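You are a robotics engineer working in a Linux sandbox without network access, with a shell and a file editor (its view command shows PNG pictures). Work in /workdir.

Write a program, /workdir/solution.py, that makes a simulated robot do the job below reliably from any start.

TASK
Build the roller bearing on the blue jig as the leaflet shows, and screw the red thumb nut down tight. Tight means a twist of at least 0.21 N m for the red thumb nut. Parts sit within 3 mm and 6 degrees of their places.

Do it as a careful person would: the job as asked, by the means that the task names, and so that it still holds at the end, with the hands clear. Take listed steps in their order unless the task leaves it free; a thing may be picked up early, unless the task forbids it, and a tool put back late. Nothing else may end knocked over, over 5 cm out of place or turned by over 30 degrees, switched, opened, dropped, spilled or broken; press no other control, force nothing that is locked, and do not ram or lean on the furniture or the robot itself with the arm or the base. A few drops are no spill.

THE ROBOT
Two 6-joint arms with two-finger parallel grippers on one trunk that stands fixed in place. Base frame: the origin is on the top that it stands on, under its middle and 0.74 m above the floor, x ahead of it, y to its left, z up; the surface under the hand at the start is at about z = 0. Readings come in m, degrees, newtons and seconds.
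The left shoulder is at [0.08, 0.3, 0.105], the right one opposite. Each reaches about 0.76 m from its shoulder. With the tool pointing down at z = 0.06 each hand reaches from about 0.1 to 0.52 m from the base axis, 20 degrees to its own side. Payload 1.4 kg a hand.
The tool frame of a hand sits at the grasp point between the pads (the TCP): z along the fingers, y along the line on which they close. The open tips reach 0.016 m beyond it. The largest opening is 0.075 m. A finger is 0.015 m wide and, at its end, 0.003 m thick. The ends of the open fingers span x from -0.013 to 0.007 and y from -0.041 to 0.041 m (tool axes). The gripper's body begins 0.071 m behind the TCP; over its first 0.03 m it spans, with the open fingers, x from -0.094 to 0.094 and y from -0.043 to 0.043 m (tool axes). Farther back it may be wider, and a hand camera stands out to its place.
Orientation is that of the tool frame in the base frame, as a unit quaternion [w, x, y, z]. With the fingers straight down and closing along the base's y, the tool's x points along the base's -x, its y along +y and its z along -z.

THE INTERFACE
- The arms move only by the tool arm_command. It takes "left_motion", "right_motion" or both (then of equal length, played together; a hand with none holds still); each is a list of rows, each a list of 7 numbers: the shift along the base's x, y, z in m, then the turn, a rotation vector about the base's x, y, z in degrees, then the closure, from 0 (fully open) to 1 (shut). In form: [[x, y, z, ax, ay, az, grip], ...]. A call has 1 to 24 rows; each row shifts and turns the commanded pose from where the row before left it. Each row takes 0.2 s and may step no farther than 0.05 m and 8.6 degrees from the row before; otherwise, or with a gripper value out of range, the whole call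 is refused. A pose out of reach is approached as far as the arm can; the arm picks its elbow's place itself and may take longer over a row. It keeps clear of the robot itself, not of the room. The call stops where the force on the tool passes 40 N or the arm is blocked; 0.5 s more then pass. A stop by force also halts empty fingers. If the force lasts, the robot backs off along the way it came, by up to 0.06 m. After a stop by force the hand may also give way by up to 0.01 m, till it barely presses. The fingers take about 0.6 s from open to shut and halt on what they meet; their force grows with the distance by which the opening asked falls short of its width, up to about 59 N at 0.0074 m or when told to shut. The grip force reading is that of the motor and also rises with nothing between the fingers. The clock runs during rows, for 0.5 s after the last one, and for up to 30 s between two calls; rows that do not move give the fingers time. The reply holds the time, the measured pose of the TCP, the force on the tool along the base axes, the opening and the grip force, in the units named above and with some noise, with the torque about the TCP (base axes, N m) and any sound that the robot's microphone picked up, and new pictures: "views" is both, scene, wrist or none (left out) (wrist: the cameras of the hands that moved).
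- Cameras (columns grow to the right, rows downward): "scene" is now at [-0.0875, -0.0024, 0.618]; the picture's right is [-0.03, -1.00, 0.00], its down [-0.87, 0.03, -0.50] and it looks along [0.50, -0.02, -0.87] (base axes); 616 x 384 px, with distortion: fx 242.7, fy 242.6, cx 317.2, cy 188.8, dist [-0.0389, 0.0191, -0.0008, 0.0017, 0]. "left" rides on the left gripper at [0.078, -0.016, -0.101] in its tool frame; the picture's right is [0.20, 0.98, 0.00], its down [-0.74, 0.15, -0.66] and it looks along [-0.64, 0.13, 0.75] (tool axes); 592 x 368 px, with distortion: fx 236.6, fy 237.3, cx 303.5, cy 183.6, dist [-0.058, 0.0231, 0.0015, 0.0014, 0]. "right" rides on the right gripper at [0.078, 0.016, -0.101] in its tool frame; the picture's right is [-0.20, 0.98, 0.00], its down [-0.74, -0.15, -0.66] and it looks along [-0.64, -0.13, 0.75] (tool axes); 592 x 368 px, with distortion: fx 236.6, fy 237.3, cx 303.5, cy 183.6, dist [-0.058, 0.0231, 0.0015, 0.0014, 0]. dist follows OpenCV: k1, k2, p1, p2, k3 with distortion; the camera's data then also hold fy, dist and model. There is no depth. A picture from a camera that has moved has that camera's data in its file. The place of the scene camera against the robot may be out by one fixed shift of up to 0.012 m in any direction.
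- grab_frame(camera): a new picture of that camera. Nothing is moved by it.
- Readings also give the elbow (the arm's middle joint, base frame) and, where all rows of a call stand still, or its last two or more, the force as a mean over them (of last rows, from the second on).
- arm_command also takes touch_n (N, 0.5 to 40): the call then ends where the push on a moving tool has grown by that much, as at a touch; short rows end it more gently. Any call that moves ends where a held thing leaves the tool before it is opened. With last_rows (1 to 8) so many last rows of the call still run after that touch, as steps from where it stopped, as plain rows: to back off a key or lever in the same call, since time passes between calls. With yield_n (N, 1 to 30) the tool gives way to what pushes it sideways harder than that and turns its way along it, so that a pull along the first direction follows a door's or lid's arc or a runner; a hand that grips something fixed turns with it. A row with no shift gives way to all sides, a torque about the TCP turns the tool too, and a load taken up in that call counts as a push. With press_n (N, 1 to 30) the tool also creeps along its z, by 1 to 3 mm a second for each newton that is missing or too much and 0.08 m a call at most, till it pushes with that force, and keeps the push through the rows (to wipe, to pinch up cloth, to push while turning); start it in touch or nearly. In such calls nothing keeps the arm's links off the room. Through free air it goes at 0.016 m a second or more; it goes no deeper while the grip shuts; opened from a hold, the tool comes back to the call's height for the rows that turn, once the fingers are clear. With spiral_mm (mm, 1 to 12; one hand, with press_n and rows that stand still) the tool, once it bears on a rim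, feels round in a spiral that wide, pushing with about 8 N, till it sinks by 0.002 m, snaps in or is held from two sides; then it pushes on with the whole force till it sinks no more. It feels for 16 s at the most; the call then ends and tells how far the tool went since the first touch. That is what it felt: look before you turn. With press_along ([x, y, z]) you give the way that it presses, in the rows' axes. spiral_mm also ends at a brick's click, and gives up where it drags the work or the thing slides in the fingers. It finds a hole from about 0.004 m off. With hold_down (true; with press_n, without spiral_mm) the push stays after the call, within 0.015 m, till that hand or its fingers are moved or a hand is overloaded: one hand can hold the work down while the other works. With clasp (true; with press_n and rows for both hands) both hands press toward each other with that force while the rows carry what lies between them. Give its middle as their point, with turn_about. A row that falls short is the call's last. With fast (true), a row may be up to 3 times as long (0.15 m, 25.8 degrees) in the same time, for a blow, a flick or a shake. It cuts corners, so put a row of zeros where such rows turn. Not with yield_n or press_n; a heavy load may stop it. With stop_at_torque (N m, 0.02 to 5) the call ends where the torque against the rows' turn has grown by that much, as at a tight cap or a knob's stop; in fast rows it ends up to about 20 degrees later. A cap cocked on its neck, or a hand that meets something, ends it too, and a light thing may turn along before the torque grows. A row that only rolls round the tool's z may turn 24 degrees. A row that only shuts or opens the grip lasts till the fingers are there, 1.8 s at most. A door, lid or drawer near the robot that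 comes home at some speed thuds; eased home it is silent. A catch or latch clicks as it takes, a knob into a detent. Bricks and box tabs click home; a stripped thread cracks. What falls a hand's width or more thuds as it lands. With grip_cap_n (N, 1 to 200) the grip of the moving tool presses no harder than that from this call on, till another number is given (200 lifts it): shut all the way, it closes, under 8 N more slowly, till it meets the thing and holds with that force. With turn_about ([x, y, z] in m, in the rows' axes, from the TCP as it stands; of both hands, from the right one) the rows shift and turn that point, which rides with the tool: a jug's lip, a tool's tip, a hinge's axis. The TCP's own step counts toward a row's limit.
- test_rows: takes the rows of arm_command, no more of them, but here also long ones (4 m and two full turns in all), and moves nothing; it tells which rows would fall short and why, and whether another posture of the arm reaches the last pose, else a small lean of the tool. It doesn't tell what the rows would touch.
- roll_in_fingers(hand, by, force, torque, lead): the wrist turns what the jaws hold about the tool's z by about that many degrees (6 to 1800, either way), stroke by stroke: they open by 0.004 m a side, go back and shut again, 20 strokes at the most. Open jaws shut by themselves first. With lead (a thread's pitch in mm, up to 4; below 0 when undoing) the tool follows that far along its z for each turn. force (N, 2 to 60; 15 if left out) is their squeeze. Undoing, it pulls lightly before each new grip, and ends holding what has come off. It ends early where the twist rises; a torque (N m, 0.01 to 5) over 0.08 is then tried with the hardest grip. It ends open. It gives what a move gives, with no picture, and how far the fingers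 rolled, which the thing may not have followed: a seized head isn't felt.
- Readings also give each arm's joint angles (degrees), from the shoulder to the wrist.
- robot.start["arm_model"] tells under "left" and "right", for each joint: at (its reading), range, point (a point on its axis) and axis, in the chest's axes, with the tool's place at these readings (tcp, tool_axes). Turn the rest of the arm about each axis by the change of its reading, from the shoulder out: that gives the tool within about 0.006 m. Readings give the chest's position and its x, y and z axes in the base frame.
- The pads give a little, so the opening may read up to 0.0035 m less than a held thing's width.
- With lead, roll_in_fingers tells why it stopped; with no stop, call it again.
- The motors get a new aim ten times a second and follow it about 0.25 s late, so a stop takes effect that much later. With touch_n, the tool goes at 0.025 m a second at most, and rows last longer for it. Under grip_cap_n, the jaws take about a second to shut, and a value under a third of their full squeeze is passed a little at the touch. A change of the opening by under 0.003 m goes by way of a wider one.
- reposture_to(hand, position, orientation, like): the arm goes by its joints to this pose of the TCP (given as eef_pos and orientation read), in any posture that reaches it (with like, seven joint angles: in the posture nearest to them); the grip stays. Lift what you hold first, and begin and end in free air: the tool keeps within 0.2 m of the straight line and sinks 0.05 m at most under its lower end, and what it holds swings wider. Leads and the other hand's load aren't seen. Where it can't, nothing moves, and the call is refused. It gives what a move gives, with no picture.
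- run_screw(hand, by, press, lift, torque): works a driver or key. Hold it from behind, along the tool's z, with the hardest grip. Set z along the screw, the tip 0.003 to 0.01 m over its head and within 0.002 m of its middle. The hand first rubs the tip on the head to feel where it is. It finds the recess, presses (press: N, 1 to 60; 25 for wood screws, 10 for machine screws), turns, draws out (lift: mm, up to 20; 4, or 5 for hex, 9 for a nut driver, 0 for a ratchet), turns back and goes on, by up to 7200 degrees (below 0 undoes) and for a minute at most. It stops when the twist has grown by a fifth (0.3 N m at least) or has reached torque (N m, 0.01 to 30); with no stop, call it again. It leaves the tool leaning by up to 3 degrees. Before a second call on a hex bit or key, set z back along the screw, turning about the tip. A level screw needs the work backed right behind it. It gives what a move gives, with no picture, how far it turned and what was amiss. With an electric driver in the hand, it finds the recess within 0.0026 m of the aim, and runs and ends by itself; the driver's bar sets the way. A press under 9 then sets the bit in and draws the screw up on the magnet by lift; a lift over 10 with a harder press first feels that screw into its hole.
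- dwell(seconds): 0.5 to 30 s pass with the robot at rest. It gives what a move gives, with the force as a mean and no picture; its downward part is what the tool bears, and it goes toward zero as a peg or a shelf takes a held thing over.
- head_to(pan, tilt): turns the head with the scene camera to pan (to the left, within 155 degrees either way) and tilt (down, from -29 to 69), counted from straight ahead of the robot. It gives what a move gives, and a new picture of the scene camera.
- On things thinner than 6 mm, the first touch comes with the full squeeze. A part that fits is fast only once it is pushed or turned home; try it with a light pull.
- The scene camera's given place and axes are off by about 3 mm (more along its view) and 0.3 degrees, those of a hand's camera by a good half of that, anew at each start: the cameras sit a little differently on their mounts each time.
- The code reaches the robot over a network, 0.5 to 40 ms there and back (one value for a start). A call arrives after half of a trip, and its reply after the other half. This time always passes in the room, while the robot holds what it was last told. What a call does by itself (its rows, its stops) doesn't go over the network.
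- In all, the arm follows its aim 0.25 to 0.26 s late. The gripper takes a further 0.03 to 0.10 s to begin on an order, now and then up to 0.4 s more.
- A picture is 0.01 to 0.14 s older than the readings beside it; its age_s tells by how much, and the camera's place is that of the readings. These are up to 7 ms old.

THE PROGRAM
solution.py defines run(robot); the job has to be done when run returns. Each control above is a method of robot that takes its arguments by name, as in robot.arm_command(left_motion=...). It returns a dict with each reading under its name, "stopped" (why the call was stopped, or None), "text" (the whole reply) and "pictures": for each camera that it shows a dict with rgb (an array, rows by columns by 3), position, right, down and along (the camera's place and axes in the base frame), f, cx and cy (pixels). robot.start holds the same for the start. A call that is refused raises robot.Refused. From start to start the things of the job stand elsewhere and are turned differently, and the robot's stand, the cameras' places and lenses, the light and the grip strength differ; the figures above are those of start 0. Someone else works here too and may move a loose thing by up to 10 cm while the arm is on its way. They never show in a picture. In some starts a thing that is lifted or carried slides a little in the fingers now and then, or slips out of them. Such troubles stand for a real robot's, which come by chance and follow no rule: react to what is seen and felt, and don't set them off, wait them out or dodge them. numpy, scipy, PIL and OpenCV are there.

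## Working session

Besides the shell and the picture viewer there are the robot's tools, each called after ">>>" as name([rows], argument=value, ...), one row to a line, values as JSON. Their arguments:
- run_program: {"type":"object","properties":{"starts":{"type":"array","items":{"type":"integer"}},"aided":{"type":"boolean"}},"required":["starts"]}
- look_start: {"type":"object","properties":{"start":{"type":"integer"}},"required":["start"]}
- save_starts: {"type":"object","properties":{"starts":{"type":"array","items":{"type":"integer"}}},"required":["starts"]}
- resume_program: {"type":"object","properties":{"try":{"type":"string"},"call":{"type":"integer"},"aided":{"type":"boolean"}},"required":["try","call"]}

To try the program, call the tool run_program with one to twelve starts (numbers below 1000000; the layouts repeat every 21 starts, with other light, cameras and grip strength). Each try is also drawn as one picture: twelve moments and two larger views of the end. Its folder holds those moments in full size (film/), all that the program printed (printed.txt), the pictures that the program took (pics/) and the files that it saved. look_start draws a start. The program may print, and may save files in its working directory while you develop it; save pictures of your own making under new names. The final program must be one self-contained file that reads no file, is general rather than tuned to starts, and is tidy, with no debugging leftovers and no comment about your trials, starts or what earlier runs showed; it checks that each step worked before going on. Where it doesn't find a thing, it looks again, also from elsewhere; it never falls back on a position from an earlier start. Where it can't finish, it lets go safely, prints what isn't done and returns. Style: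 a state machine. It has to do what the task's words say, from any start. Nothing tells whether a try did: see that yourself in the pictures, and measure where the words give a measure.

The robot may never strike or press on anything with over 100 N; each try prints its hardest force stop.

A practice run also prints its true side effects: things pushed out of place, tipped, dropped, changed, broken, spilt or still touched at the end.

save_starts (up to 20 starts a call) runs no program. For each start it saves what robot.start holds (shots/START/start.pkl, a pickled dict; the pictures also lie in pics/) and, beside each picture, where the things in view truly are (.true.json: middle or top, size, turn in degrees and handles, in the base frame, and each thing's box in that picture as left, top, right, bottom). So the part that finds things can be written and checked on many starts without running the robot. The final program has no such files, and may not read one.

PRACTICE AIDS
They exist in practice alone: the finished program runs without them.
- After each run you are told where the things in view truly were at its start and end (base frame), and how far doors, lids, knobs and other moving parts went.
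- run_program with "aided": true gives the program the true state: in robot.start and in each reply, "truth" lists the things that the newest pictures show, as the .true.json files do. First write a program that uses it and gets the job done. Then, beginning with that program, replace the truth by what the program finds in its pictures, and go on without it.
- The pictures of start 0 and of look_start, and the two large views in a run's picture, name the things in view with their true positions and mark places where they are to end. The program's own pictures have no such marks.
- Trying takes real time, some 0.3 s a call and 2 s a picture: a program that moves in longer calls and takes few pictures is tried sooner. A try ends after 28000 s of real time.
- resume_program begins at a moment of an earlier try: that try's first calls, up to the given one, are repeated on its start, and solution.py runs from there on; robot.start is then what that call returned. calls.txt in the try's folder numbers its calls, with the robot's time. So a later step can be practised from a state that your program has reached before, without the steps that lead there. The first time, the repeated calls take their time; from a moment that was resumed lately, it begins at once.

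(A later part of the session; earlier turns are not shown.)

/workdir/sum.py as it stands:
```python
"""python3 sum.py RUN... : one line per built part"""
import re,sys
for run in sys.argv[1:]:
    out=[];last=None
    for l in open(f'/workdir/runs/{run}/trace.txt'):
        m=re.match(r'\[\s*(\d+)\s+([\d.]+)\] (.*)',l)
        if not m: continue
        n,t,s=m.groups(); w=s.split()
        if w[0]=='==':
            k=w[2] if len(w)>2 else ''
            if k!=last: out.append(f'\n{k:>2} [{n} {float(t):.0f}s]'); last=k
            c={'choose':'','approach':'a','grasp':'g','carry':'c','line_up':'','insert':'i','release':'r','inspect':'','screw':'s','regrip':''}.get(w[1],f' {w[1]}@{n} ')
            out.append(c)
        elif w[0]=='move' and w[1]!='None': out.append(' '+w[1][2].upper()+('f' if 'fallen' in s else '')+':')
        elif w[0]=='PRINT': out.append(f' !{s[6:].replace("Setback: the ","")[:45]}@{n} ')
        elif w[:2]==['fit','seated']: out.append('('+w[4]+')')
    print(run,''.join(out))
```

>>> run_program(starts=[185,189,171,173,174,175,177,178,179,180,182,197])

```text
start 185: the program ran to its end; ended at 924 s after 420 calls; force stops 0; side effects: none; picture: runs/048_start185/film.png
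truly, at the start (base frame, m): bearing roller middle [0.536, -0.191, 0.013], turned 81.0 degrees; bearing roller middle [0.22, 0.027, 0.013], turned 107.0 degrees; bearing roller middle [0.201, 0.157, 0.013], turned 23.0 degrees; bearing roller middle [0.208, 0.096, 0.013], turned -76.0 degrees; bearing roller middle [0.246, 0.221, 0.013], turned 151.0 degrees; bearing roller middle [0.463, 0.088, 0.013], turned 158.0 degrees; bearing roller middle [0.425, -0.128, 0.013], turned 165.0 degrees; bearing roller middle [0.2, -0.219, 0.013], turned -32.0 degrees; bearing roller middle [0.165, -0.092, 0.013], turned -86.0 degrees; bearing roller middle [0.486, 0.04, 0.013], turned -147.0 degrees; bearing roller middle [0.139, 0.042, 0.013], turned 171.0 degrees; bearing roller middle [0.442, 0.034, 0.013], turned 47.0 degrees; ribbed inner ring middle [0.262, 0.293, 0.016], turned -85.0 degrees; brass cage middle [0.441, -0.045, 0.013], turned 174.0 degrees; wide outer ring middle [0.41, 0.285, 0.018], turned -170.0 degrees; thin angle ring middle [0.318, 0.434, 0.007], turned 107.0 degrees
truly, at the end (base frame, m): bearing roller middle [0.289, 0.139, 0.03], turned -114.0 degrees; bearing roller middle [0.32, 0.156, 0.03], turned -133.0 degrees; bearing roller middle [0.283, 0.122, 0.03], turned -68.0 degrees; bearing roller middle [0.319, 0.084, 0.03], turned -106.0 degrees; bearing roller middle [0.356, 0.12, 0.03], turned 152.0 degrees; bearing roller middle [0.302, 0.152, 0.03], turned -175.0 degrees; bearing roller middle [0.301, 0.089, 0.03], turned 60.0 degrees; bearing roller middle [0.288, 0.103, 0.03], turned -151.0 degrees; bearing roller middle [0.338, 0.152, 0.03], turned 154.0 degrees; bearing roller middle [0.351, 0.139, 0.03], turned -99.0 degrees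; bearing roller middle [0.337, 0.088, 0.03], turned 119.0 degrees; ribbed inner ring middle [0.32, 0.12, 0.028], turned -115.0 degrees; brass cage middle [0.319, 0.121, 0.025], turned 59.0 degrees; wide outer ring middle [0.32, 0.12, 0.03], turned 160.0 degrees; thin angle ring middle [0.32, 0.12, 0.05], turned 47.0 degrees; clamp disc middle [0.319, 0.12, 0.062], turned -132.0 degrees
Setback: the roller has shifted in the fingers
The bearing is built and the thumb nut is tight.
calls 420 built 18

start 189: the program ran to its end; ended at 881 s after 414 calls; force stops 0; side effects: none; picture: runs/048_start189/film.png
truly, at the start (base frame, m): bearing roller middle [0.371, 0.034, 0.013], turned -11.0 degrees; bearing roller middle [0.405, -0.027, 0.013], turned 166.0 degrees; bearing roller middle [0.161, -0.002, 0.013], turned 150.0 degrees; bearing roller middle [0.151, -0.265, 0.013], turned 159.0 degrees; bearing roller middle [0.386, -0.158, 0.013], turned 7.0 degrees; bearing roller middle [0.286, 0.178, 0.013], turned -119.0 degrees; bearing roller middle [0.143, -0.141, 0.013], turned 156.0 degrees; bearing roller middle [0.356, -0.216, 0.013], turned -36.0 degrees; bearing roller middle [0.521, -0.222, 0.013], turned 149.0 degrees; bearing roller middle [0.12, -0.034, 0.013], turned 118.0 degrees; bearing roller middle [0.264, -0.31, 0.013], turned -114.0 degrees; bearing roller middle [0.119, 0.108, 0.013], turned -142.0 degrees; ribbed inner ring middle [0.157, 0.18, 0.016], turned 170.0 degrees; brass cage middle [0.299, 0.31, 0.013], turned 5.0 degrees; wide outer ring middle [0.414, 0.465, 0.018], turned -38.0 degrees; clamp disc middle [0.41, 0.102, 0.005], turned -79.0 degrees
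truly, at the end (base frame, m): bearing roller middle [0.268, 0.106, 0.03], turned 111.0 degrees; bearing roller middle [0.251, 0.101, 0.03], turned -92.0 degrees; bearing roller middle [0.306, 0.072, 0.03], turned -148.0 degrees; bearing roller middle [0.286, 0.103, 0.03], turned -66.0 degrees; bearing roller middle [0.271, 0.034, 0.03], turned -178.0 degrees; bearing roller middle [0.238, 0.051, 0.03], turned 172.0 degrees; bearing roller middle [0.252, 0.038, 0.03], turned 10.0 degrees; bearing roller middle [0.238, 0.088, 0.03], turned -88.0 degrees; bearing roller middle [0.234, 0.07, 0.03], turned 44.0 degrees; bearing roller middle [0.289, 0.039, 0.03], turned -144.0 degrees; bearing roller middle [0.3, 0.09, 0.03], turned -56.0 degrees; ribbed inner ring middle [0.27, 0.07, 0.028], turned 155.0 degrees; brass cage middle [0.27, 0.071, 0.025], turned -58.0 degrees; wide outer ring middle [0.27, 0.07, 0.03], turned -107.0 degrees; thin angle ring middle [0.27, 0.07, 0.05], turned 18.0 degrees; clamp disc middle [0.27, 0.07, 0.062], turned -34.0 degrees
Setback: the left arm stopped: stopped in row 13 (left hand): the held thing left the tool; the commanded pose is now the measured one
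The bearing is built and the thumb nut is tight.
calls 414 built 18

start 171: the program ran to its end; ended at 975 s after 470 calls; force stops 0; side effects: none; picture: runs/048_start171/film.png
truly, at the start (base frame, m): bearing roller middle [0.143, 0.238, 0.013], turned -41.0 degrees; bearing roller middle [0.423, -0.119, 0.013], turned 56.0 degrees; bearing roller middle [0.401, -0.163, 0.013], turned -143.0 degrees; bearing roller middle [0.141, 0.152, 0.013], turned 156.0 degrees; bearing roller middle [0.214, 0.091, 0.013], turned 160.0 degrees; bearing roller middle [0.364, -0.035, 0.013], turned 67.0 degrees; bearing roller middle [0.311, 0.199, 0.013], turned -110.0 degrees; bearing roller middle [0.086, -0.18, 0.013], turned -119.0 degrees; bearing roller middle [0.297, -0.288, 0.013], turned -60.0 degrees; bearing roller middle [0.144, -0.034, 0.013], turned -49.0 degrees; bearing roller middle [0.489, -0.243, 0.013], turned -142.0 degrees; bearing roller middle [0.123, -0.164, 0.013], turned -138.0 degrees; ribbed inner ring middle [0.449, 0.027, 0.016], turned 43.0 degrees; brass cage middle [0.238, 0.233, 0.013], turned 2.0 degrees; wide outer ring middle [0.309, 0.375, 0.018], turned -40.0 degrees; clamp disc middle [0.383, 0.23, 0.005], turned 159.0 degrees
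truly, at the end (base frame, m): bearing roller middle [0.302, 0.102, 0.03], turned -60.0 degrees; bearing roller middle [0.338, 0.102, 0.03], turned 175.0 degrees; bearing roller middle [0.289, 0.089, 0.03], turned -129.0 degrees; bearing roller middle [0.356, 0.071, 0.03], turned -174.0 degrees; bearing roller middle [0.32, 0.107, 0.03], turned -80.0 degrees; bearing roller middle [0.352, 0.089, 0.03], turned -159.0 degrees; bearing roller middle [0.284, 0.071, 0.03], turned 114.0 degrees; bearing roller middle [0.352, 0.052, 0.03], turned 92.0 degrees; bearing roller middle [0.301, 0.039, 0.03], turned -15.0 degrees; bearing roller middle [0.319, 0.034, 0.03], turned -49.0 degrees; bearing roller middle [0.338, 0.039, 0.03], turned -142.0 degrees; bearing roller middle [0.288, 0.053, 0.03], turned 69.0 degrees; ribbed inner ring middle [0.32, 0.07, 0.028], turned 133.0 degrees; brass cage middle [0.32, 0.071, 0.025], turned -1.0 degrees; wide outer ring middle [0.32, 0.071, 0.03], turned -98.0 degrees; thin angle ring middle [0.32, 0.07, 0.05], turned 120.0 degrees
The bearing is built and the thumb nut is tight.
calls 470 built 18

start 173: the program ran to its end; ended at 949 s after 436 calls; force stops 0; side effects: none; picture: runs/048_start173/film.png
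truly, at the start (base frame, m): bearing roller middle [0.482, 0.173, 0.013], turned -129.0 degrees; bearing roller middle [0.166, 0.054, 0.013], turned -83.0 degrees; bearing roller middle [0.225, 0.061, 0.013], turned 173.0 degrees; bearing roller middle [0.14, -0.125, 0.013], turned -1.0 degrees; bearing roller middle [0.428, -0.135, 0.013], turned -161.0 degrees; bearing roller middle [0.446, -0.024, 0.013], turned -104.0 degrees; bearing roller middle [0.197, 0.012, 0.013], turned -106.0 degrees; bearing roller middle [0.24, 0.011, 0.013], turned 140.0 degrees; bearing roller middle [0.188, -0.057, 0.013], turned 38.0 degrees; bearing roller middle [0.131, 0.019, 0.013], turned -25.0 degrees; bearing roller middle [0.261, 0.255, 0.013], turned 91.0 degrees; bearing roller middle [0.306, -0.241, 0.013], turned -51.0 degrees; ribbed inner ring middle [0.18, 0.252, 0.016], turned 57.0 degrees; brass cage middle [0.365, 0.276, 0.013], turned -52.0 degrees; wide outer ring middle [0.389, 0.431, 0.018], turned 55.0 degrees; thin angle ring middle [0.16, 0.453, 0.007], turned -16.0 degrees
truly, at the end (base frame, m): bearing roller middle [0.337, 0.152, 0.03], turned -2.0 degrees; bearing roller middle [0.284, 0.118, 0.03], turned -163.0 degrees; bearing roller middle [0.356, 0.121, 0.03], turned -140.0 degrees; bearing roller middle [0.351, 0.139, 0.03], turned 123.0 degrees; bearing roller middle [0.303, 0.087, 0.03], turned 80.0 degrees; bearing roller middle [0.318, 0.156, 0.03], turned 32.0 degrees; bearing roller middle [0.3, 0.15, 0.03], turned -67.0 degrees; bearing roller middle [0.339, 0.089, 0.03], turned 55.0 degrees; bearing roller middle [0.321, 0.083, 0.03], turned -22.0 degrees; bearing roller middle [0.289, 0.099, 0.03], turned -11.0 degrees; bearing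 roller middle [0.287, 0.136, 0.03], turned 115.0 degrees; ribbed inner ring middle [0.32, 0.12, 0.028], turned -3.0 degrees; brass cage middle [0.32, 0.119, 0.025], turned -58.0 degrees; wide outer ring middle [0.32, 0.12, 0.03], turned -4.0 degrees; thin angle ring middle [0.32, 0.12, 0.05], turned -121.0 degrees; clamp disc middle [0.32, 0.12, 0.062], turned 22.0 degrees
The bearing is built and the thumb nut is tight.
calls 436 built 18

start 174: the program ran to its end; ended at 990 s after 433 calls; force stops 0; side effects: none; picture: runs/048_start174/film.png
truly, at the start (base frame, m): bearing roller middle [0.158, 0.079, 0.013], turned -167.0 degrees; bearing roller middle [0.213, 0.141, 0.013], turned 3.0 degrees; bearing roller middle [0.487, -0.049, 0.013], turned -13.0 degrees; bearing roller middle [0.2, -0.055, 0.013], turned -137.0 degrees; bearing roller middle [0.49, -0.125, 0.013], turned 93.0 degrees; bearing roller middle [0.063, -0.092, 0.013], turned 71.0 degrees; bearing roller middle [0.17, 0.124, 0.013], turned 14.0 degrees; bearing roller middle [0.208, 0.076, 0.013], turned 58.0 degrees; bearing roller middle [0.464, 0.086, 0.013], turned 27.0 degrees; bearing roller middle [0.449, 0.176, 0.013], turned 7.0 degrees; bearing roller middle [0.415, -0.108, 0.013], turned 80.0 degrees; bearing roller middle [0.515, -0.192, 0.013], turned 99.0 degrees; ribbed inner ring middle [0.241, 0.259, 0.016], turned 27.0 degrees; brass cage middle [0.371, 0.263, 0.013], turned 96.0 degrees; wide outer ring middle [0.464, 0.434, 0.018], turned 11.0 degrees; thin angle ring middle [0.28, 0.398, 0.007], turned 90.0 degrees
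truly, at the end (base frame, m): bearing roller middle [0.351, 0.139, 0.03], turned -91.0 degrees; bearing roller middle [0.319, 0.157, 0.03], turned 123.0 degrees; bearing roller middle [0.301, 0.089, 0.03], turned -83.0 degrees; bearing roller middle [0.351, 0.102, 0.03], turned -170.0 degrees; bearing roller middle [0.288, 0.138, 0.03], turned 157.0 degrees; bearing roller middle [0.283, 0.12, 0.03], turned 27.0 degrees; bearing roller middle [0.319, 0.083, 0.03], turned 1.0 degrees; bearing roller middle [0.287, 0.102, 0.03], turned -15.0 degrees; bearing roller middle [0.301, 0.152, 0.03], turned -122.0 degrees; bearing roller middle [0.356, 0.12, 0.03], turned -4.0 degrees; bearing roller middle [0.337, 0.088, 0.03], turned -6.0 degrees; bearing roller middle [0.337, 0.152, 0.03], turned -5.0 degrees; ribbed inner ring middle [0.32, 0.12, 0.028], turned 14.0 degrees; brass cage middle [0.319, 0.12, 0.025], turned 60.0 degrees; wide outer ring middle [0.32, 0.119, 0.03], turned -31.0 degrees; thin angle ring middle [0.32, 0.12, 0.05], turned 31.0 degrees
Setback: the left arm stopped: stopped in row 10 (left hand): the held thing left the tool; the commanded pose is now the measured one
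Setback: the left arm stopped: stopped in row 9 (left hand): the held thing left the tool; the commanded pose is now the measured one
Setback: the left arm stopped: stopped in row 9 (left hand): the held thing left the tool; the commanded pose is now the measured one
Setback: the left arm stopped: stopped in row 10 (left hand): the held thing left the tool; the commanded pose is now the measured one
Setback: the left arm stopped: stopped in row 10 (left hand): the held thing left the tool; the commanded pose is now the measured one
The bearing is built and the thumb nut is tight.
calls 433 built 18

start 175: the program ran to its end; ended at 1054 s after 523 calls; force stops 0; side effects: none; picture: runs/048_start175/film.png
truly, at the start (base frame, m): bearing roller middle [0.44, 0.117, 0.013], turned -26.0 degrees; bearing roller middle [0.305, -0.294, 0.013], turned 5.0 degrees; bearing roller middle [0.461, -0.061, 0.013], turned 65.0 degrees; bearing roller middle [0.583, -0.145, 0.013], turned 114.0 degrees; bearing roller middle [0.295, 0.257, 0.013], turned 116.0 degrees; bearing roller middle [0.423, 0.206, 0.013], turned 119.0 degrees; bearing roller middle [0.164, 0.097, 0.013], turned 33.0 degrees; bearing roller middle [0.516, -0.211, 0.013], turned -87.0 degrees; bearing roller middle [0.335, -0.221, 0.013], turned 85.0 degrees; bearing roller middle [0.246, 0.019, 0.013], turned -132.0 degrees; bearing roller middle [0.435, -0.214, 0.013], turned -51.0 degrees; bearing roller middle [0.207, -0.027, 0.013], turned -133.0 degrees; ribbed inner ring middle [0.126, -0.023, 0.016], turned -79.0 degrees; brass cage middle [0.394, 0.308, 0.013], turned -76.0 degrees; wide outer ring middle [0.245, 0.382, 0.018], turned -173.0 degrees; thin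 angle ring middle [0.058, 0.17, 0.007], turned 105.0 degrees
truly, at the end (base frame, m): bearing roller middle [0.319, 0.084, 0.03], turned -73.0 degrees; bearing roller middle [0.338, 0.089, 0.03], turned 78.0 degrees; bearing roller middle [0.288, 0.139, 0.03], turned -10.0 degrees; bearing roller middle [0.301, 0.089, 0.03], turned 83.0 degrees; bearing roller middle [0.288, 0.102, 0.03], turned 10.0 degrees; bearing roller middle [0.319, 0.157, 0.03], turned -161.0 degrees; bearing roller middle [0.351, 0.139, 0.03], turned 123.0 degrees; bearing roller middle [0.301, 0.151, 0.03], turned -103.0 degrees; bearing roller middle [0.351, 0.102, 0.03], turned 174.0 degrees; bearing roller middle [0.283, 0.121, 0.03], turned 139.0 degrees; bearing roller middle [0.337, 0.152, 0.03], turned 113.0 degrees; bearing roller middle [0.356, 0.121, 0.03], turned -74.0 degrees; ribbed inner ring middle [0.32, 0.12, 0.028], turned -124.0 degrees; brass cage middle [0.319, 0.121, 0.025], turned -150.0 degrees; wide outer ring middle [0.319, 0.121, 0.03], turned 111.0 degrees; thin angle ring middle [0.32, 0.12, 0.05], turned 150.0 degrees
Setback: the angle ring has shifted in the fingers
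The bearing is built and the thumb nut is tight.
calls 523 built 18

start 177: the program ran to its end; ended at 918 s after 426 calls; force stops 0; side effects: none; picture: runs/048_start177/film.png
truly, at the start (base frame, m): bearing roller middle [0.436, 0.072, 0.013], turned 25.0 degrees; bearing roller middle [0.429, -0.04, 0.013], turned 17.0 degrees; bearing roller middle [0.221, 0.192, 0.013], turned 67.0 degrees; bearing roller middle [0.093, 0.085, 0.013], turned -73.0 degrees; bearing roller middle [0.232, 0.137, 0.013], turned 2.0 degrees; bearing roller middle [0.123, -0.019, 0.013], turned -156.0 degrees; bearing roller middle [0.329, -0.122, 0.013], turned 87.0 degrees; bearing roller middle [0.227, 0.345, 0.013], turned -75.0 degrees; bearing roller middle [0.497, -0.001, 0.013], turned 150.0 degrees; bearing roller middle [0.462, -0.108, 0.013], turned -21.0 degrees; bearing roller middle [0.195, -0.023, 0.013], turned -145.0 degrees; bearing roller middle [0.182, 0.103, 0.013], turned -52.0 degrees; ribbed inner ring middle [0.437, 0.187, 0.016], turned 146.0 degrees; brass cage middle [0.322, 0.441, 0.013], turned 86.0 degrees; wide outer ring middle [0.046, 0.493, 0.018], turned 62.0 degrees; thin angle ring middle [0.437, 0.349, 0.007], turned 1.0 degrees
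truly, at the end (base frame, m): bearing roller middle [0.32, 0.256, 0.03], turned 145.0 degrees; bearing roller middle [0.338, 0.252, 0.03], turned -132.0 degrees; bearing roller middle [0.356, 0.22, 0.03], turned 128.0 degrees; bearing roller middle [0.302, 0.252, 0.03], turned 78.0 degrees; bearing roller middle [0.337, 0.188, 0.03], turned -30.0 degrees; bearing roller middle [0.351, 0.238, 0.03], turned -51.0 degrees; bearing roller middle [0.3, 0.189, 0.03], turned 165.0 degrees; bearing roller middle [0.283, 0.221, 0.03], turned 80.0 degrees; bearing roller middle [0.351, 0.201, 0.03], turned -122.0 degrees; bearing roller middle [0.289, 0.239, 0.03], turned 42.0 degrees; bearing roller middle [0.319, 0.184, 0.03], turned -145.0 degrees; bearing roller middle [0.288, 0.203, 0.03], turned -126.0 degrees; ribbed inner ring middle [0.32, 0.22, 0.028], turned 146.0 degrees; brass cage middle [0.319, 0.221, 0.025], turned 29.0 degrees; wide outer ring middle [0.32, 0.22, 0.03], turned -59.0 degrees; thin angle ring middle [0.32, 0.22, 0.05], turned -29.0 degrees
The bearing is built and the thumb nut is tight.
calls 426 built 18

start 178: the program ran to its end; ended at 939 s after 438 calls; force stops 0; side effects: none; picture: runs/048_start178/film.png
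truly, at the start (base frame, m): bearing roller middle [0.122, 0.11, 0.013], turned 59.0 degrees; bearing roller middle [0.096, 0.046, 0.013], turned 0.0 degrees; bearing roller middle [0.429, -0.057, 0.013], turned -167.0 degrees; bearing roller middle [0.397, -0.003, 0.013], turned -103.0 degrees; bearing roller middle [0.261, -0.134, 0.013], turned 37.0 degrees; bearing roller middle [0.438, 0.147, 0.013], turned 67.0 degrees; bearing roller middle [0.117, 0.151, 0.013], turned 151.0 degrees; bearing roller middle [0.079, 0.107, 0.013], turned -78.0 degrees; bearing roller middle [0.53, -0.057, 0.013], turned -117.0 degrees; bearing roller middle [0.101, -0.067, 0.013], turned 50.0 degrees; bearing roller middle [0.134, 0.068, 0.013], turned -172.0 degrees; bearing roller middle [0.43, -0.142, 0.013], turned 39.0 degrees; brass cage middle [0.386, 0.387, 0.013], turned 67.0 degrees; wide outer ring middle [0.466, 0.531, 0.018], turned -90.0 degrees; thin angle ring middle [0.226, 0.552, 0.007], turned -21.0 degrees; clamp disc middle [0.194, 0.23, 0.005], turned -43.0 degrees
truly, at the end (base frame, m): bearing roller middle [0.32, 0.183, 0.03], turned 38.0 degrees; bearing roller middle [0.319, 0.256, 0.03], turned 152.0 degrees; bearing roller middle [0.301, 0.188, 0.03], turned -93.0 degrees; bearing roller middle [0.338, 0.188, 0.03], turned -6.0 degrees; bearing roller middle [0.337, 0.252, 0.03], turned 38.0 degrees; bearing roller middle [0.288, 0.202, 0.03], turned 22.0 degrees; bearing roller middle [0.283, 0.22, 0.03], turned -140.0 degrees; bearing roller middle [0.288, 0.237, 0.03], turned 2.0 degrees; bearing roller middle [0.301, 0.251, 0.03], turned -133.0 degrees; bearing roller middle [0.351, 0.239, 0.03], turned -96.0 degrees; bearing roller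 middle [0.351, 0.202, 0.03], turned 142.0 degrees; ribbed inner ring middle [0.32, 0.22, 0.028], turned 141.0 degrees; brass cage middle [0.319, 0.22, 0.025], turned -59.0 degrees; wide outer ring middle [0.321, 0.22, 0.03], turned -179.0 degrees; thin angle ring middle [0.32, 0.22, 0.05], turned -96.0 degrees; clamp disc middle [0.32, 0.22, 0.062], turned 17.0 degrees
Setback: the fingers did not get down beside the roller
Setback: the fingers did not get down beside the roller
The bearing is built and the thumb nut is tight.
calls 438 built 18

start 179: the program ran to its end; ended at 978 s after 455 calls; force stops 0; side effects: none; picture: runs/048_start179/film.png
truly, at the start (base frame, m): bearing roller middle [0.303, 0.217, 0.013], turned 108.0 degrees; bearing roller middle [0.182, -0.027, 0.013], turned -77.0 degrees; bearing roller middle [0.199, -0.287, 0.013], turned 96.0 degrees; bearing roller middle [0.103, -0.061, 0.013], turned -55.0 degrees; bearing roller middle [0.458, 0.046, 0.013], turned -108.0 degrees; bearing roller middle [0.435, 0.148, 0.013], turned 106.0 degrees; bearing roller middle [0.149, -0.126, 0.013], turned -44.0 degrees; bearing roller middle [0.348, -0.298, 0.013], turned -99.0 degrees; bearing roller middle [0.523, -0.25, 0.013], turned 46.0 degrees; bearing roller middle [0.428, 0.106, 0.013], turned -22.0 degrees; bearing roller middle [0.122, -0.214, 0.013], turned -145.0 degrees; bearing roller middle [0.127, -0.014, 0.013], turned 167.0 degrees; ribbed inner ring middle [0.402, 0.247, 0.016], turned 150.0 degrees; brass cage middle [0.181, 0.083, 0.013], turned 114.0 degrees; wide outer ring middle [0.344, 0.429, 0.018], turned -108.0 degrees; thin angle ring middle [0.174, 0.262, 0.007], turned -81.0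 degrees
truly, at the end (base frame, m): bearing roller middle [0.35, 0.089, 0.03], turned 139.0 degrees; bearing roller middle [0.356, 0.071, 0.03], turned -31.0 degrees; bearing roller middle [0.301, 0.039, 0.03], turned 172.0 degrees; bearing roller middle [0.319, 0.034, 0.03], turned -56.0 degrees; bearing roller middle [0.338, 0.039, 0.03], turned -33.0 degrees; bearing roller middle [0.288, 0.052, 0.03], turned 75.0 degrees; bearing roller middle [0.283, 0.07, 0.03], turned -178.0 degrees; bearing roller middle [0.337, 0.102, 0.03], turned 77.0 degrees; bearing roller middle [0.351, 0.052, 0.03], turned 61.0 degrees; bearing roller middle [0.301, 0.101, 0.03], turned 9.0 degrees; bearing roller middle [0.288, 0.088, 0.03], turned -83.0 degrees; bearing roller middle [0.319, 0.106, 0.03], turned -53.0 degrees; ribbed inner ring middle [0.32, 0.07, 0.028], turned 108.0 degrees; brass cage middle [0.319, 0.071, 0.025], turned 151.0 degrees; wide outer ring middle [0.319, 0.07, 0.03], turned -168.0 degrees; thin angle ring middle [0.32, 0.07, 0.05], turned -114.0 degrees
Setback: the left arm stopped: stopped in row 10 (left hand): the held thing left the tool; the commanded pose is now the measured one
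Setback: the left arm stopped: stopped in row 10 (left hand): the held thing left the tool; the commanded pose is now the measured one
The bearing is built and the thumb nut is tight.
calls 455 built 18

start 180: the program ran to its end; ended at 1000 s after 463 calls; force stops 0; side effects: none; picture: runs/048_start180/film.png
truly, at the start (base frame, m): bearing roller middle [0.443, 0.136, 0.013], turned 81.0 degrees; bearing roller middle [0.394, 0.108, 0.013], turned 140.0 degrees; bearing roller middle [0.165, 0.114, 0.013], turned -133.0 degrees; bearing roller middle [0.161, 0.034, 0.013], turned 0.0 degrees; bearing roller middle [0.087, -0.007, 0.013], turned -93.0 degrees; bearing roller middle [0.052, -0.172, 0.013], turned 150.0 degrees; bearing roller middle [0.355, -0.123, 0.013], turned 56.0 degrees; bearing roller middle [0.291, -0.237, 0.013], turned -143.0 degrees; bearing roller middle [0.113, 0.056, 0.013], turned 136.0 degrees; bearing roller middle [0.063, 0.046, 0.013], turned -131.0 degrees; bearing roller middle [0.469, -0.218, 0.013], turned 61.0 degrees; bearing roller middle [0.518, -0.136, 0.013], turned 167.0 degrees; ribbed inner ring middle [0.249, 0.269, 0.016], turned 49.0 degrees; brass cage middle [0.067, 0.152, 0.013], turned 29.0 degrees; wide outer ring middle [0.213, 0.39, 0.018], turned 172.0 degrees; thin angle ring middle [0.401, 0.234, 0.007], turned -30.0 degrees
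truly, at the end (base frame, m): bearing roller middle [0.27, 0.084, 0.03], turned 96.0 degrees; bearing roller middle [0.269, 0.157, 0.03], turned -132.0 degrees; bearing roller middle [0.301, 0.139, 0.03], turned -117.0 degrees; bearing roller middle [0.306, 0.121, 0.03], turned 61.0 degrees; bearing roller middle [0.288, 0.153, 0.03], turned -153.0 degrees; bearing roller middle [0.302, 0.103, 0.03], turned -147.0 degrees; bearing roller middle [0.238, 0.103, 0.03], turned -141.0 degrees; bearing roller middle [0.288, 0.089, 0.03], turned 159.0 degrees; bearing roller middle [0.234, 0.121, 0.03], turned 17.0 degrees; bearing roller middle [0.251, 0.089, 0.03], turned -121.0 degrees; bearing roller middle [0.252, 0.152, 0.03], turned 34.0 degrees; bearing roller middle [0.238, 0.139, 0.03], turned -137.0 degrees; ribbed inner ring middle [0.27, 0.12, 0.028], turned 4.0 degrees; brass cage middle [0.27, 0.121, 0.025], turned 60.0 degrees; wide outer ring middle [0.269, 0.121, 0.03], turned 66.0 degrees; thin angle ring middle [0.27, 0.12, 0.05], turned -16.0 degrees
Setback: the cage has shifted in the fingers
The bearing is built and the thumb nut is tight.
calls 463 built 18

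start 182: the program ran to its end; ended at 928 s after 440 calls; force stops 0; side effects: none; picture: runs/048_start182/film.png
truly, at the start (base frame, m): bearing roller middle [0.141, 0.106, 0.013], turned 82.0 degrees; bearing roller middle [0.306, -0.045, 0.013], turned 161.0 degrees; bearing roller middle [0.348, 0.001, 0.013], turned -50.0 degrees; bearing roller middle [0.467, 0.034, 0.013], turned -168.0 degrees; bearing roller middle [0.518, 0.214, 0.013], turned -137.0 degrees; bearing roller middle [0.297, 0.218, 0.013], turned 104.0 degrees; bearing roller middle [0.393, 0.013, 0.013], turned 160.0 degrees; bearing roller middle [0.084, -0.109, 0.013], turned -169.0 degrees; bearing roller middle [0.565, 0.276, 0.013], turned 63.0 degrees; bearing roller middle [0.38, -0.081, 0.013], turned 118.0 degrees; bearing roller middle [0.27, -0.149, 0.013], turned -115.0 degrees; bearing roller middle [0.247, 0.243, 0.013], turned 35.0 degrees; ribbed inner ring middle [0.609, 0.2, 0.016], turned 149.0 degrees; brass cage middle [0.356, 0.3, 0.013], turned -17.0 degrees; wide outer ring middle [0.674, 0.395, 0.018], turned -66.0 degrees; thin angle ring middle [0.406, 0.487, 0.007], turned -23.0 degrees
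truly, at the end (base frame, m): bearing roller middle [0.39, 0.177, 0.03], turned -78.0 degrees; bearing roller middle [0.407, 0.116, 0.03], turned -49.0 degrees; bearing roller middle [0.346, 0.15, 0.03], turned 89.0 degrees; bearing roller middle [0.372, 0.106, 0.03], turned 14.0 degrees; bearing roller middle [0.355, 0.115, 0.03], turned 57.0 degrees; bearing roller middle [0.355, 0.167, 0.03], turned -63.0 degrees; bearing roller middle [0.346, 0.131, 0.03], turned 49.0 degrees; bearing roller middle [0.391, 0.106, 0.03], turned -136.0 degrees; bearing roller middle [0.371, 0.176, 0.03], turned 141.0 degrees; bearing roller middle [0.406, 0.168, 0.03], turned 81.0 degrees; ribbed inner ring middle [0.382, 0.141, 0.028], turned 134.0 degrees; brass cage middle [0.381, 0.141, 0.025], turned -74.0 degrees; wide outer ring middle [0.381, 0.142, 0.03], turned -132.0 degrees; thin angle ring middle [0.382, 0.141, 0.05], turned -83.0 degrees; clamp disc middle [0.381, 0.142, 0.062], turned -155.0 degrees; red thumb nut middle [0.382, 0.141, 0.075], turned -75.0 degrees
Setback: the left arm stopped: stopped in row 9 (left hand): the held thing left the tool; the commanded pose is now the measured one
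Setback: the left arm stopped: stopped in row 10 (left hand): the held thing left the tool; the commanded pose is now the measured one
The bearing is built and the thumb nut is tight.
calls 440 built 18

start 197: the program ran to its end; ended at 1235 s after 530 calls; force stops 1, the hardest at 40 N; side effects: none; picture: runs/048_start197/film.png
truly, at the start (base frame, m): bearing roller middle [0.573, -0.084, 0.013], turned -121.0 degrees; bearing roller middle [0.359, -0.223, 0.013], turned 51.0 degrees; bearing roller middle [0.528, 0.066, 0.013], turned 119.0 degrees; bearing roller middle [0.084, -0.027, 0.013], turned -139.0 degrees; bearing roller middle [0.213, 0.132, 0.013], turned -180.0 degrees; bearing roller middle [0.465, 0.163, 0.013], turned 42.0 degrees; bearing roller middle [0.315, -0.24, 0.013], turned 45.0 degrees; bearing roller middle [0.34, -0.183, 0.013], turned 155.0 degrees; bearing roller middle [0.375, -0.161, 0.013], turned 174.0 degrees; bearing roller middle [0.168, -0.229, 0.013], turned -65.0 degrees; bearing roller middle [0.214, -0.253, 0.013], turned 102.0 degrees; bearing roller middle [0.472, -0.2, 0.013], turned 52.0 degrees; ribbed inner ring middle [0.626, 0.06, 0.016], turned -59.0 degrees; brass cage middle [0.543, -0.209, 0.013], turned 93.0 degrees; wide outer ring middle [0.802, -0.09, 0.018], turned -46.0 degrees; thin angle ring middle [0.748, 0.12, 0.007], turned 81.0 degrees
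truly, at the end (base frame, m): bearing roller middle [0.451, -0.102, 0.03], turned -20.0 degrees; bearing roller middle [0.438, -0.053, 0.03], turned 10.0 degrees; bearing roller middle [0.469, -0.034, 0.03], turned -60.0 degrees; bearing roller middle [0.438, -0.088, 0.03], turned -129.0 degrees; bearing roller middle [0.451, -0.039, 0.03], turned -66.0 degrees; bearing roller middle [0.434, -0.071, 0.03], turned 87.0 degrees; bearing roller middle [0.469, -0.106, 0.03], turned -38.0 degrees; wide outer ring middle [0.469, -0.07, 0.03], turned -83.0 degrees; thin angle ring middle [0.47, -0.07, 0.05], turned -82.0 degrees; clamp disc middle [0.471, -0.07, 0.062], turned -81.0 degrees; red thumb nut middle [0.47, -0.07, 0.075], turned -113.0 degrees
Setback: the left arm stopped: stopped in row 6 (left hand): the force on the tool passed its limit at 40 N (the readings are from after the stop); the commanded pose is now the measured one
Setback: the right arm stopped: stopped in row 17 (right hand): the held thing left the tool; the commanded pose is now the measured one
The bearing is built and the thumb nut is tight.
calls 530 built 18
```

```bash
cd /workdir && python3 sum.py $(ls runs | grep ^048) | grep -v '\] [LR]:agcir$\|begin@0\|survey@0  L:agcir$\|\] R:ag set_down@[0-9]*  [LR]:agcir$' | cut -c1-250
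```

```text
048_start171 
 3 [73 144s] L:agciir
 8 [150 290s] L:agcir press@166 
 9 [169 324s] R:agciiir
10 [203 399s] R:ag set_down@209  R:ag set_down@215  R:ag set_down@221  L:agcir
17 [370 708s] R:ag set_down@375  L:agcissssssssssr
18 [469 970s] finish@469  !The bearing is built and the thumb nut is tig@470 
048_start173 
 4 [82 166s] L:agcir press@98 
 8 [146 288s] L:agcir press@160 
10 [177 353s] L:a L:agcir
11 [194 386s] L:a L:agcir
14 [271 553s] L:agcir press@288 
15 [294 598s] search@294  survey@294  search@298  L:agcir
17 [343 706s] L:agcissssssssssr press@429 
18 [435 944s] finish@435  !The bearing is built and the thumb nut is tig@436 
048_start174 
 0 [0 0s] survey@0  L:agc !left arm stopped: stopped in row 10 (left han@19  recover@19  press@21  L:agcir
 2 [50 120s] L:agc !left arm stopped: stopped in row 9 (left hand@57  recover@57  L:agcir
10 [171 372s] R:ag set_down@176  R:ag set_down@188  R:ag set_down@194  L:agcir
11 [213 469s] L:agc !left arm stopped: stopped in row 9 (left hand@219  recover@219  L:agcir
12 [230 505s] Rf:ag set_down@237  R:agcir
13 [251 556s] Lf:ag set_down@258  L:agciir
14 [273 613s] L:agc !left arm stopped: stopped in row 10 (left han@278  recover@278  L:agcir
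16 [312 684s] R:ag set_down@317  L:agc !left arm stopped: stopped in row 10 (left han@328  recover@328  L:agcir
17 [347 759s] L:agcissssssssssr
18 [432 985s] finish@432  !The bearing is built and the thumb nut is tig@433 
048_start175 
 2 [58 119s] L:agciir
 7 [186 321s] L:agciir
 8 [200 351s] R:ag set_down@213  R:ag set_down@224  R:ag set_down@237  R:ag set_down@245  R:ag set_down@258  R:ag set_down@272  L:agcir
15 [390 740s] L:agc !angle ring has shifted in the fingers@399  recover@399  set_down@399  L:a L:agcir
17 [434 816s] L:agcissssssssssr
18 [522 1049s] finish@522  !The bearing is built and the thumb nut is tig@523 
048_start177 
 4 [82 169s] L:agcir press@95 
 8 [147 290s] L:agcir press@167 
12 [212 418s] R:ag set_down@233  R:ag set_down@247  L:agcir
17 [329 676s] L:agcissssssssssr press@419 
18 [425 913s] finish@425  !The bearing is built and the thumb nut is tig@426 
048_start178 
 4 [93 185s] L:agcir press@102 
 8 [162 310s] L:agciir
 9 [183 349s] L:ag !fingers did not get down beside the roller@185  recover@185  L:agcir press@205 
10 [208 401s] L:ag !fingers did not get down beside the roller@210  recover@210  L:agcir
11 [226 444s] R:ag set_down@239  R:ag set_down@253  R:ag set_down@265  L:agcir
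17 [351 711s] L:agcissssssssssr
18 [437 934s] finish@437  !The bearing is built and the thumb nut is tig@438 
048_start179 
 0 [0 0s] survey@0  L:agc !left arm stopped: stopped in row 10 (left han@26  recover@26  L:agcir
10 [157 329s] R:ag set_down@177  R:ag set_down@184  R:ag set_down@198  R:ag set_down@205  L:agcir press@225 
15 [290 604s] L:agc !left arm stopped: stopped in row 10 (left han@295  recover@295  L:agcir
17 [347 702s] R:ag set_down@358  L:agcissssssssssr
18 [454 972s] finish@454  !The bearing is built and the thumb nut is tig@455 
048_start180 
 1 [25 69s] L:agc !cage has shifted in the fingers@32  recover@32  set_down@32  L:agcir
 4 [82 176s] L:agcir press@97 
 7 [121 256s] L:a L:agcir press@148 
10 [202 431s] R:ag set_down@207  R:ag set_down@216  R:ag set_down@225  R:ag set_down@243  L:agcir
11 [261 552s] L:agcir press@277 
17 [355 725s] R:ag set_down@360  L:agcissssssssssr press@456 
18 [462 995s] finish@462  !The bearing is built and the thumb nut is tig@463 
048_start182 
 0 [0 0s] survey@0  L:ag set_down@24  L:agcir
 1 [39 95s] L:a L:agcir
 2 [66 141s] L:agc !left arm stopped: stopped in row 9 (left hand@73  recover@73  L:agcir
13 [237 472s] Lf:ag set_down@240  Lf:ag set_down@247  Lf:ag set_down@253  L:agcir
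14 [274 557s] L:ag set_down@284  !left arm stopped: stopped in row 10 (left han@285  recover@285  L:ag set_down@295  L:agcir
17 [349 685s] L:agcissssssssssr press@433 
18 [439 924s] finish@439  !The bearing is built and the thumb nut is tig@440 
048_start185 
 5 [70 165s] L:agc !roller has shifted in the fingers@82  recover@82  set_down@82  L:agcir
13 [227 480s] R:agciir
17 [321 658s] R:ag set_down@329  L:agcissssssssssr
18 [419 919s] finish@419  !The bearing is built and the thumb nut is tig@420 
048_start189 
 4 [64 148s] L:a L:agcir
 5 [80 181s] L:agcir press@96 
 9 [140 298s] L:a R:agcir
14 [255 519s] L:agc !left arm stopped: stopped in row 13 (left han@265  recover@265  L:agcir
17 [318 636s] R:agcissssssssssr
18 [412 875s] finish@412  !The bearing is built and the thumb nut is tig@414 
048_start197 
 0 [0 0s] survey@0  L:ag set_down@32  R:agcir
 2 [85 218s] R:agcir press@98 
 6 [129 323s] R:agcir press@146 
10 [190 448s] R:agcir press@208 
11 [211 489s] L:ag set_down@220  L:ag set_down@226  L:ag set_down@233  !left arm stopped: stopped in row 6 (left hand@235  recover@235  set_down@235  R:agcir
13 [269 630s] R:agcir press@282 
14 [285 664s] draw_near@285  draw_near@290  R:ag set_down@305  !right arm stopped: stopped in row 17 (right h@306  recover@306  search@308  survey@308  search@313  search@316  search@317  R:ag set_down@322  R:agcir
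15 [341 810s] draw_near@341  L:ag set_down@352  R:agcir
17 [391 929s] R:agciiiiisssssssssssssssr
18 [528 1228s] finish@528  !The bearing is built and the thumb nut is tig@530 
```

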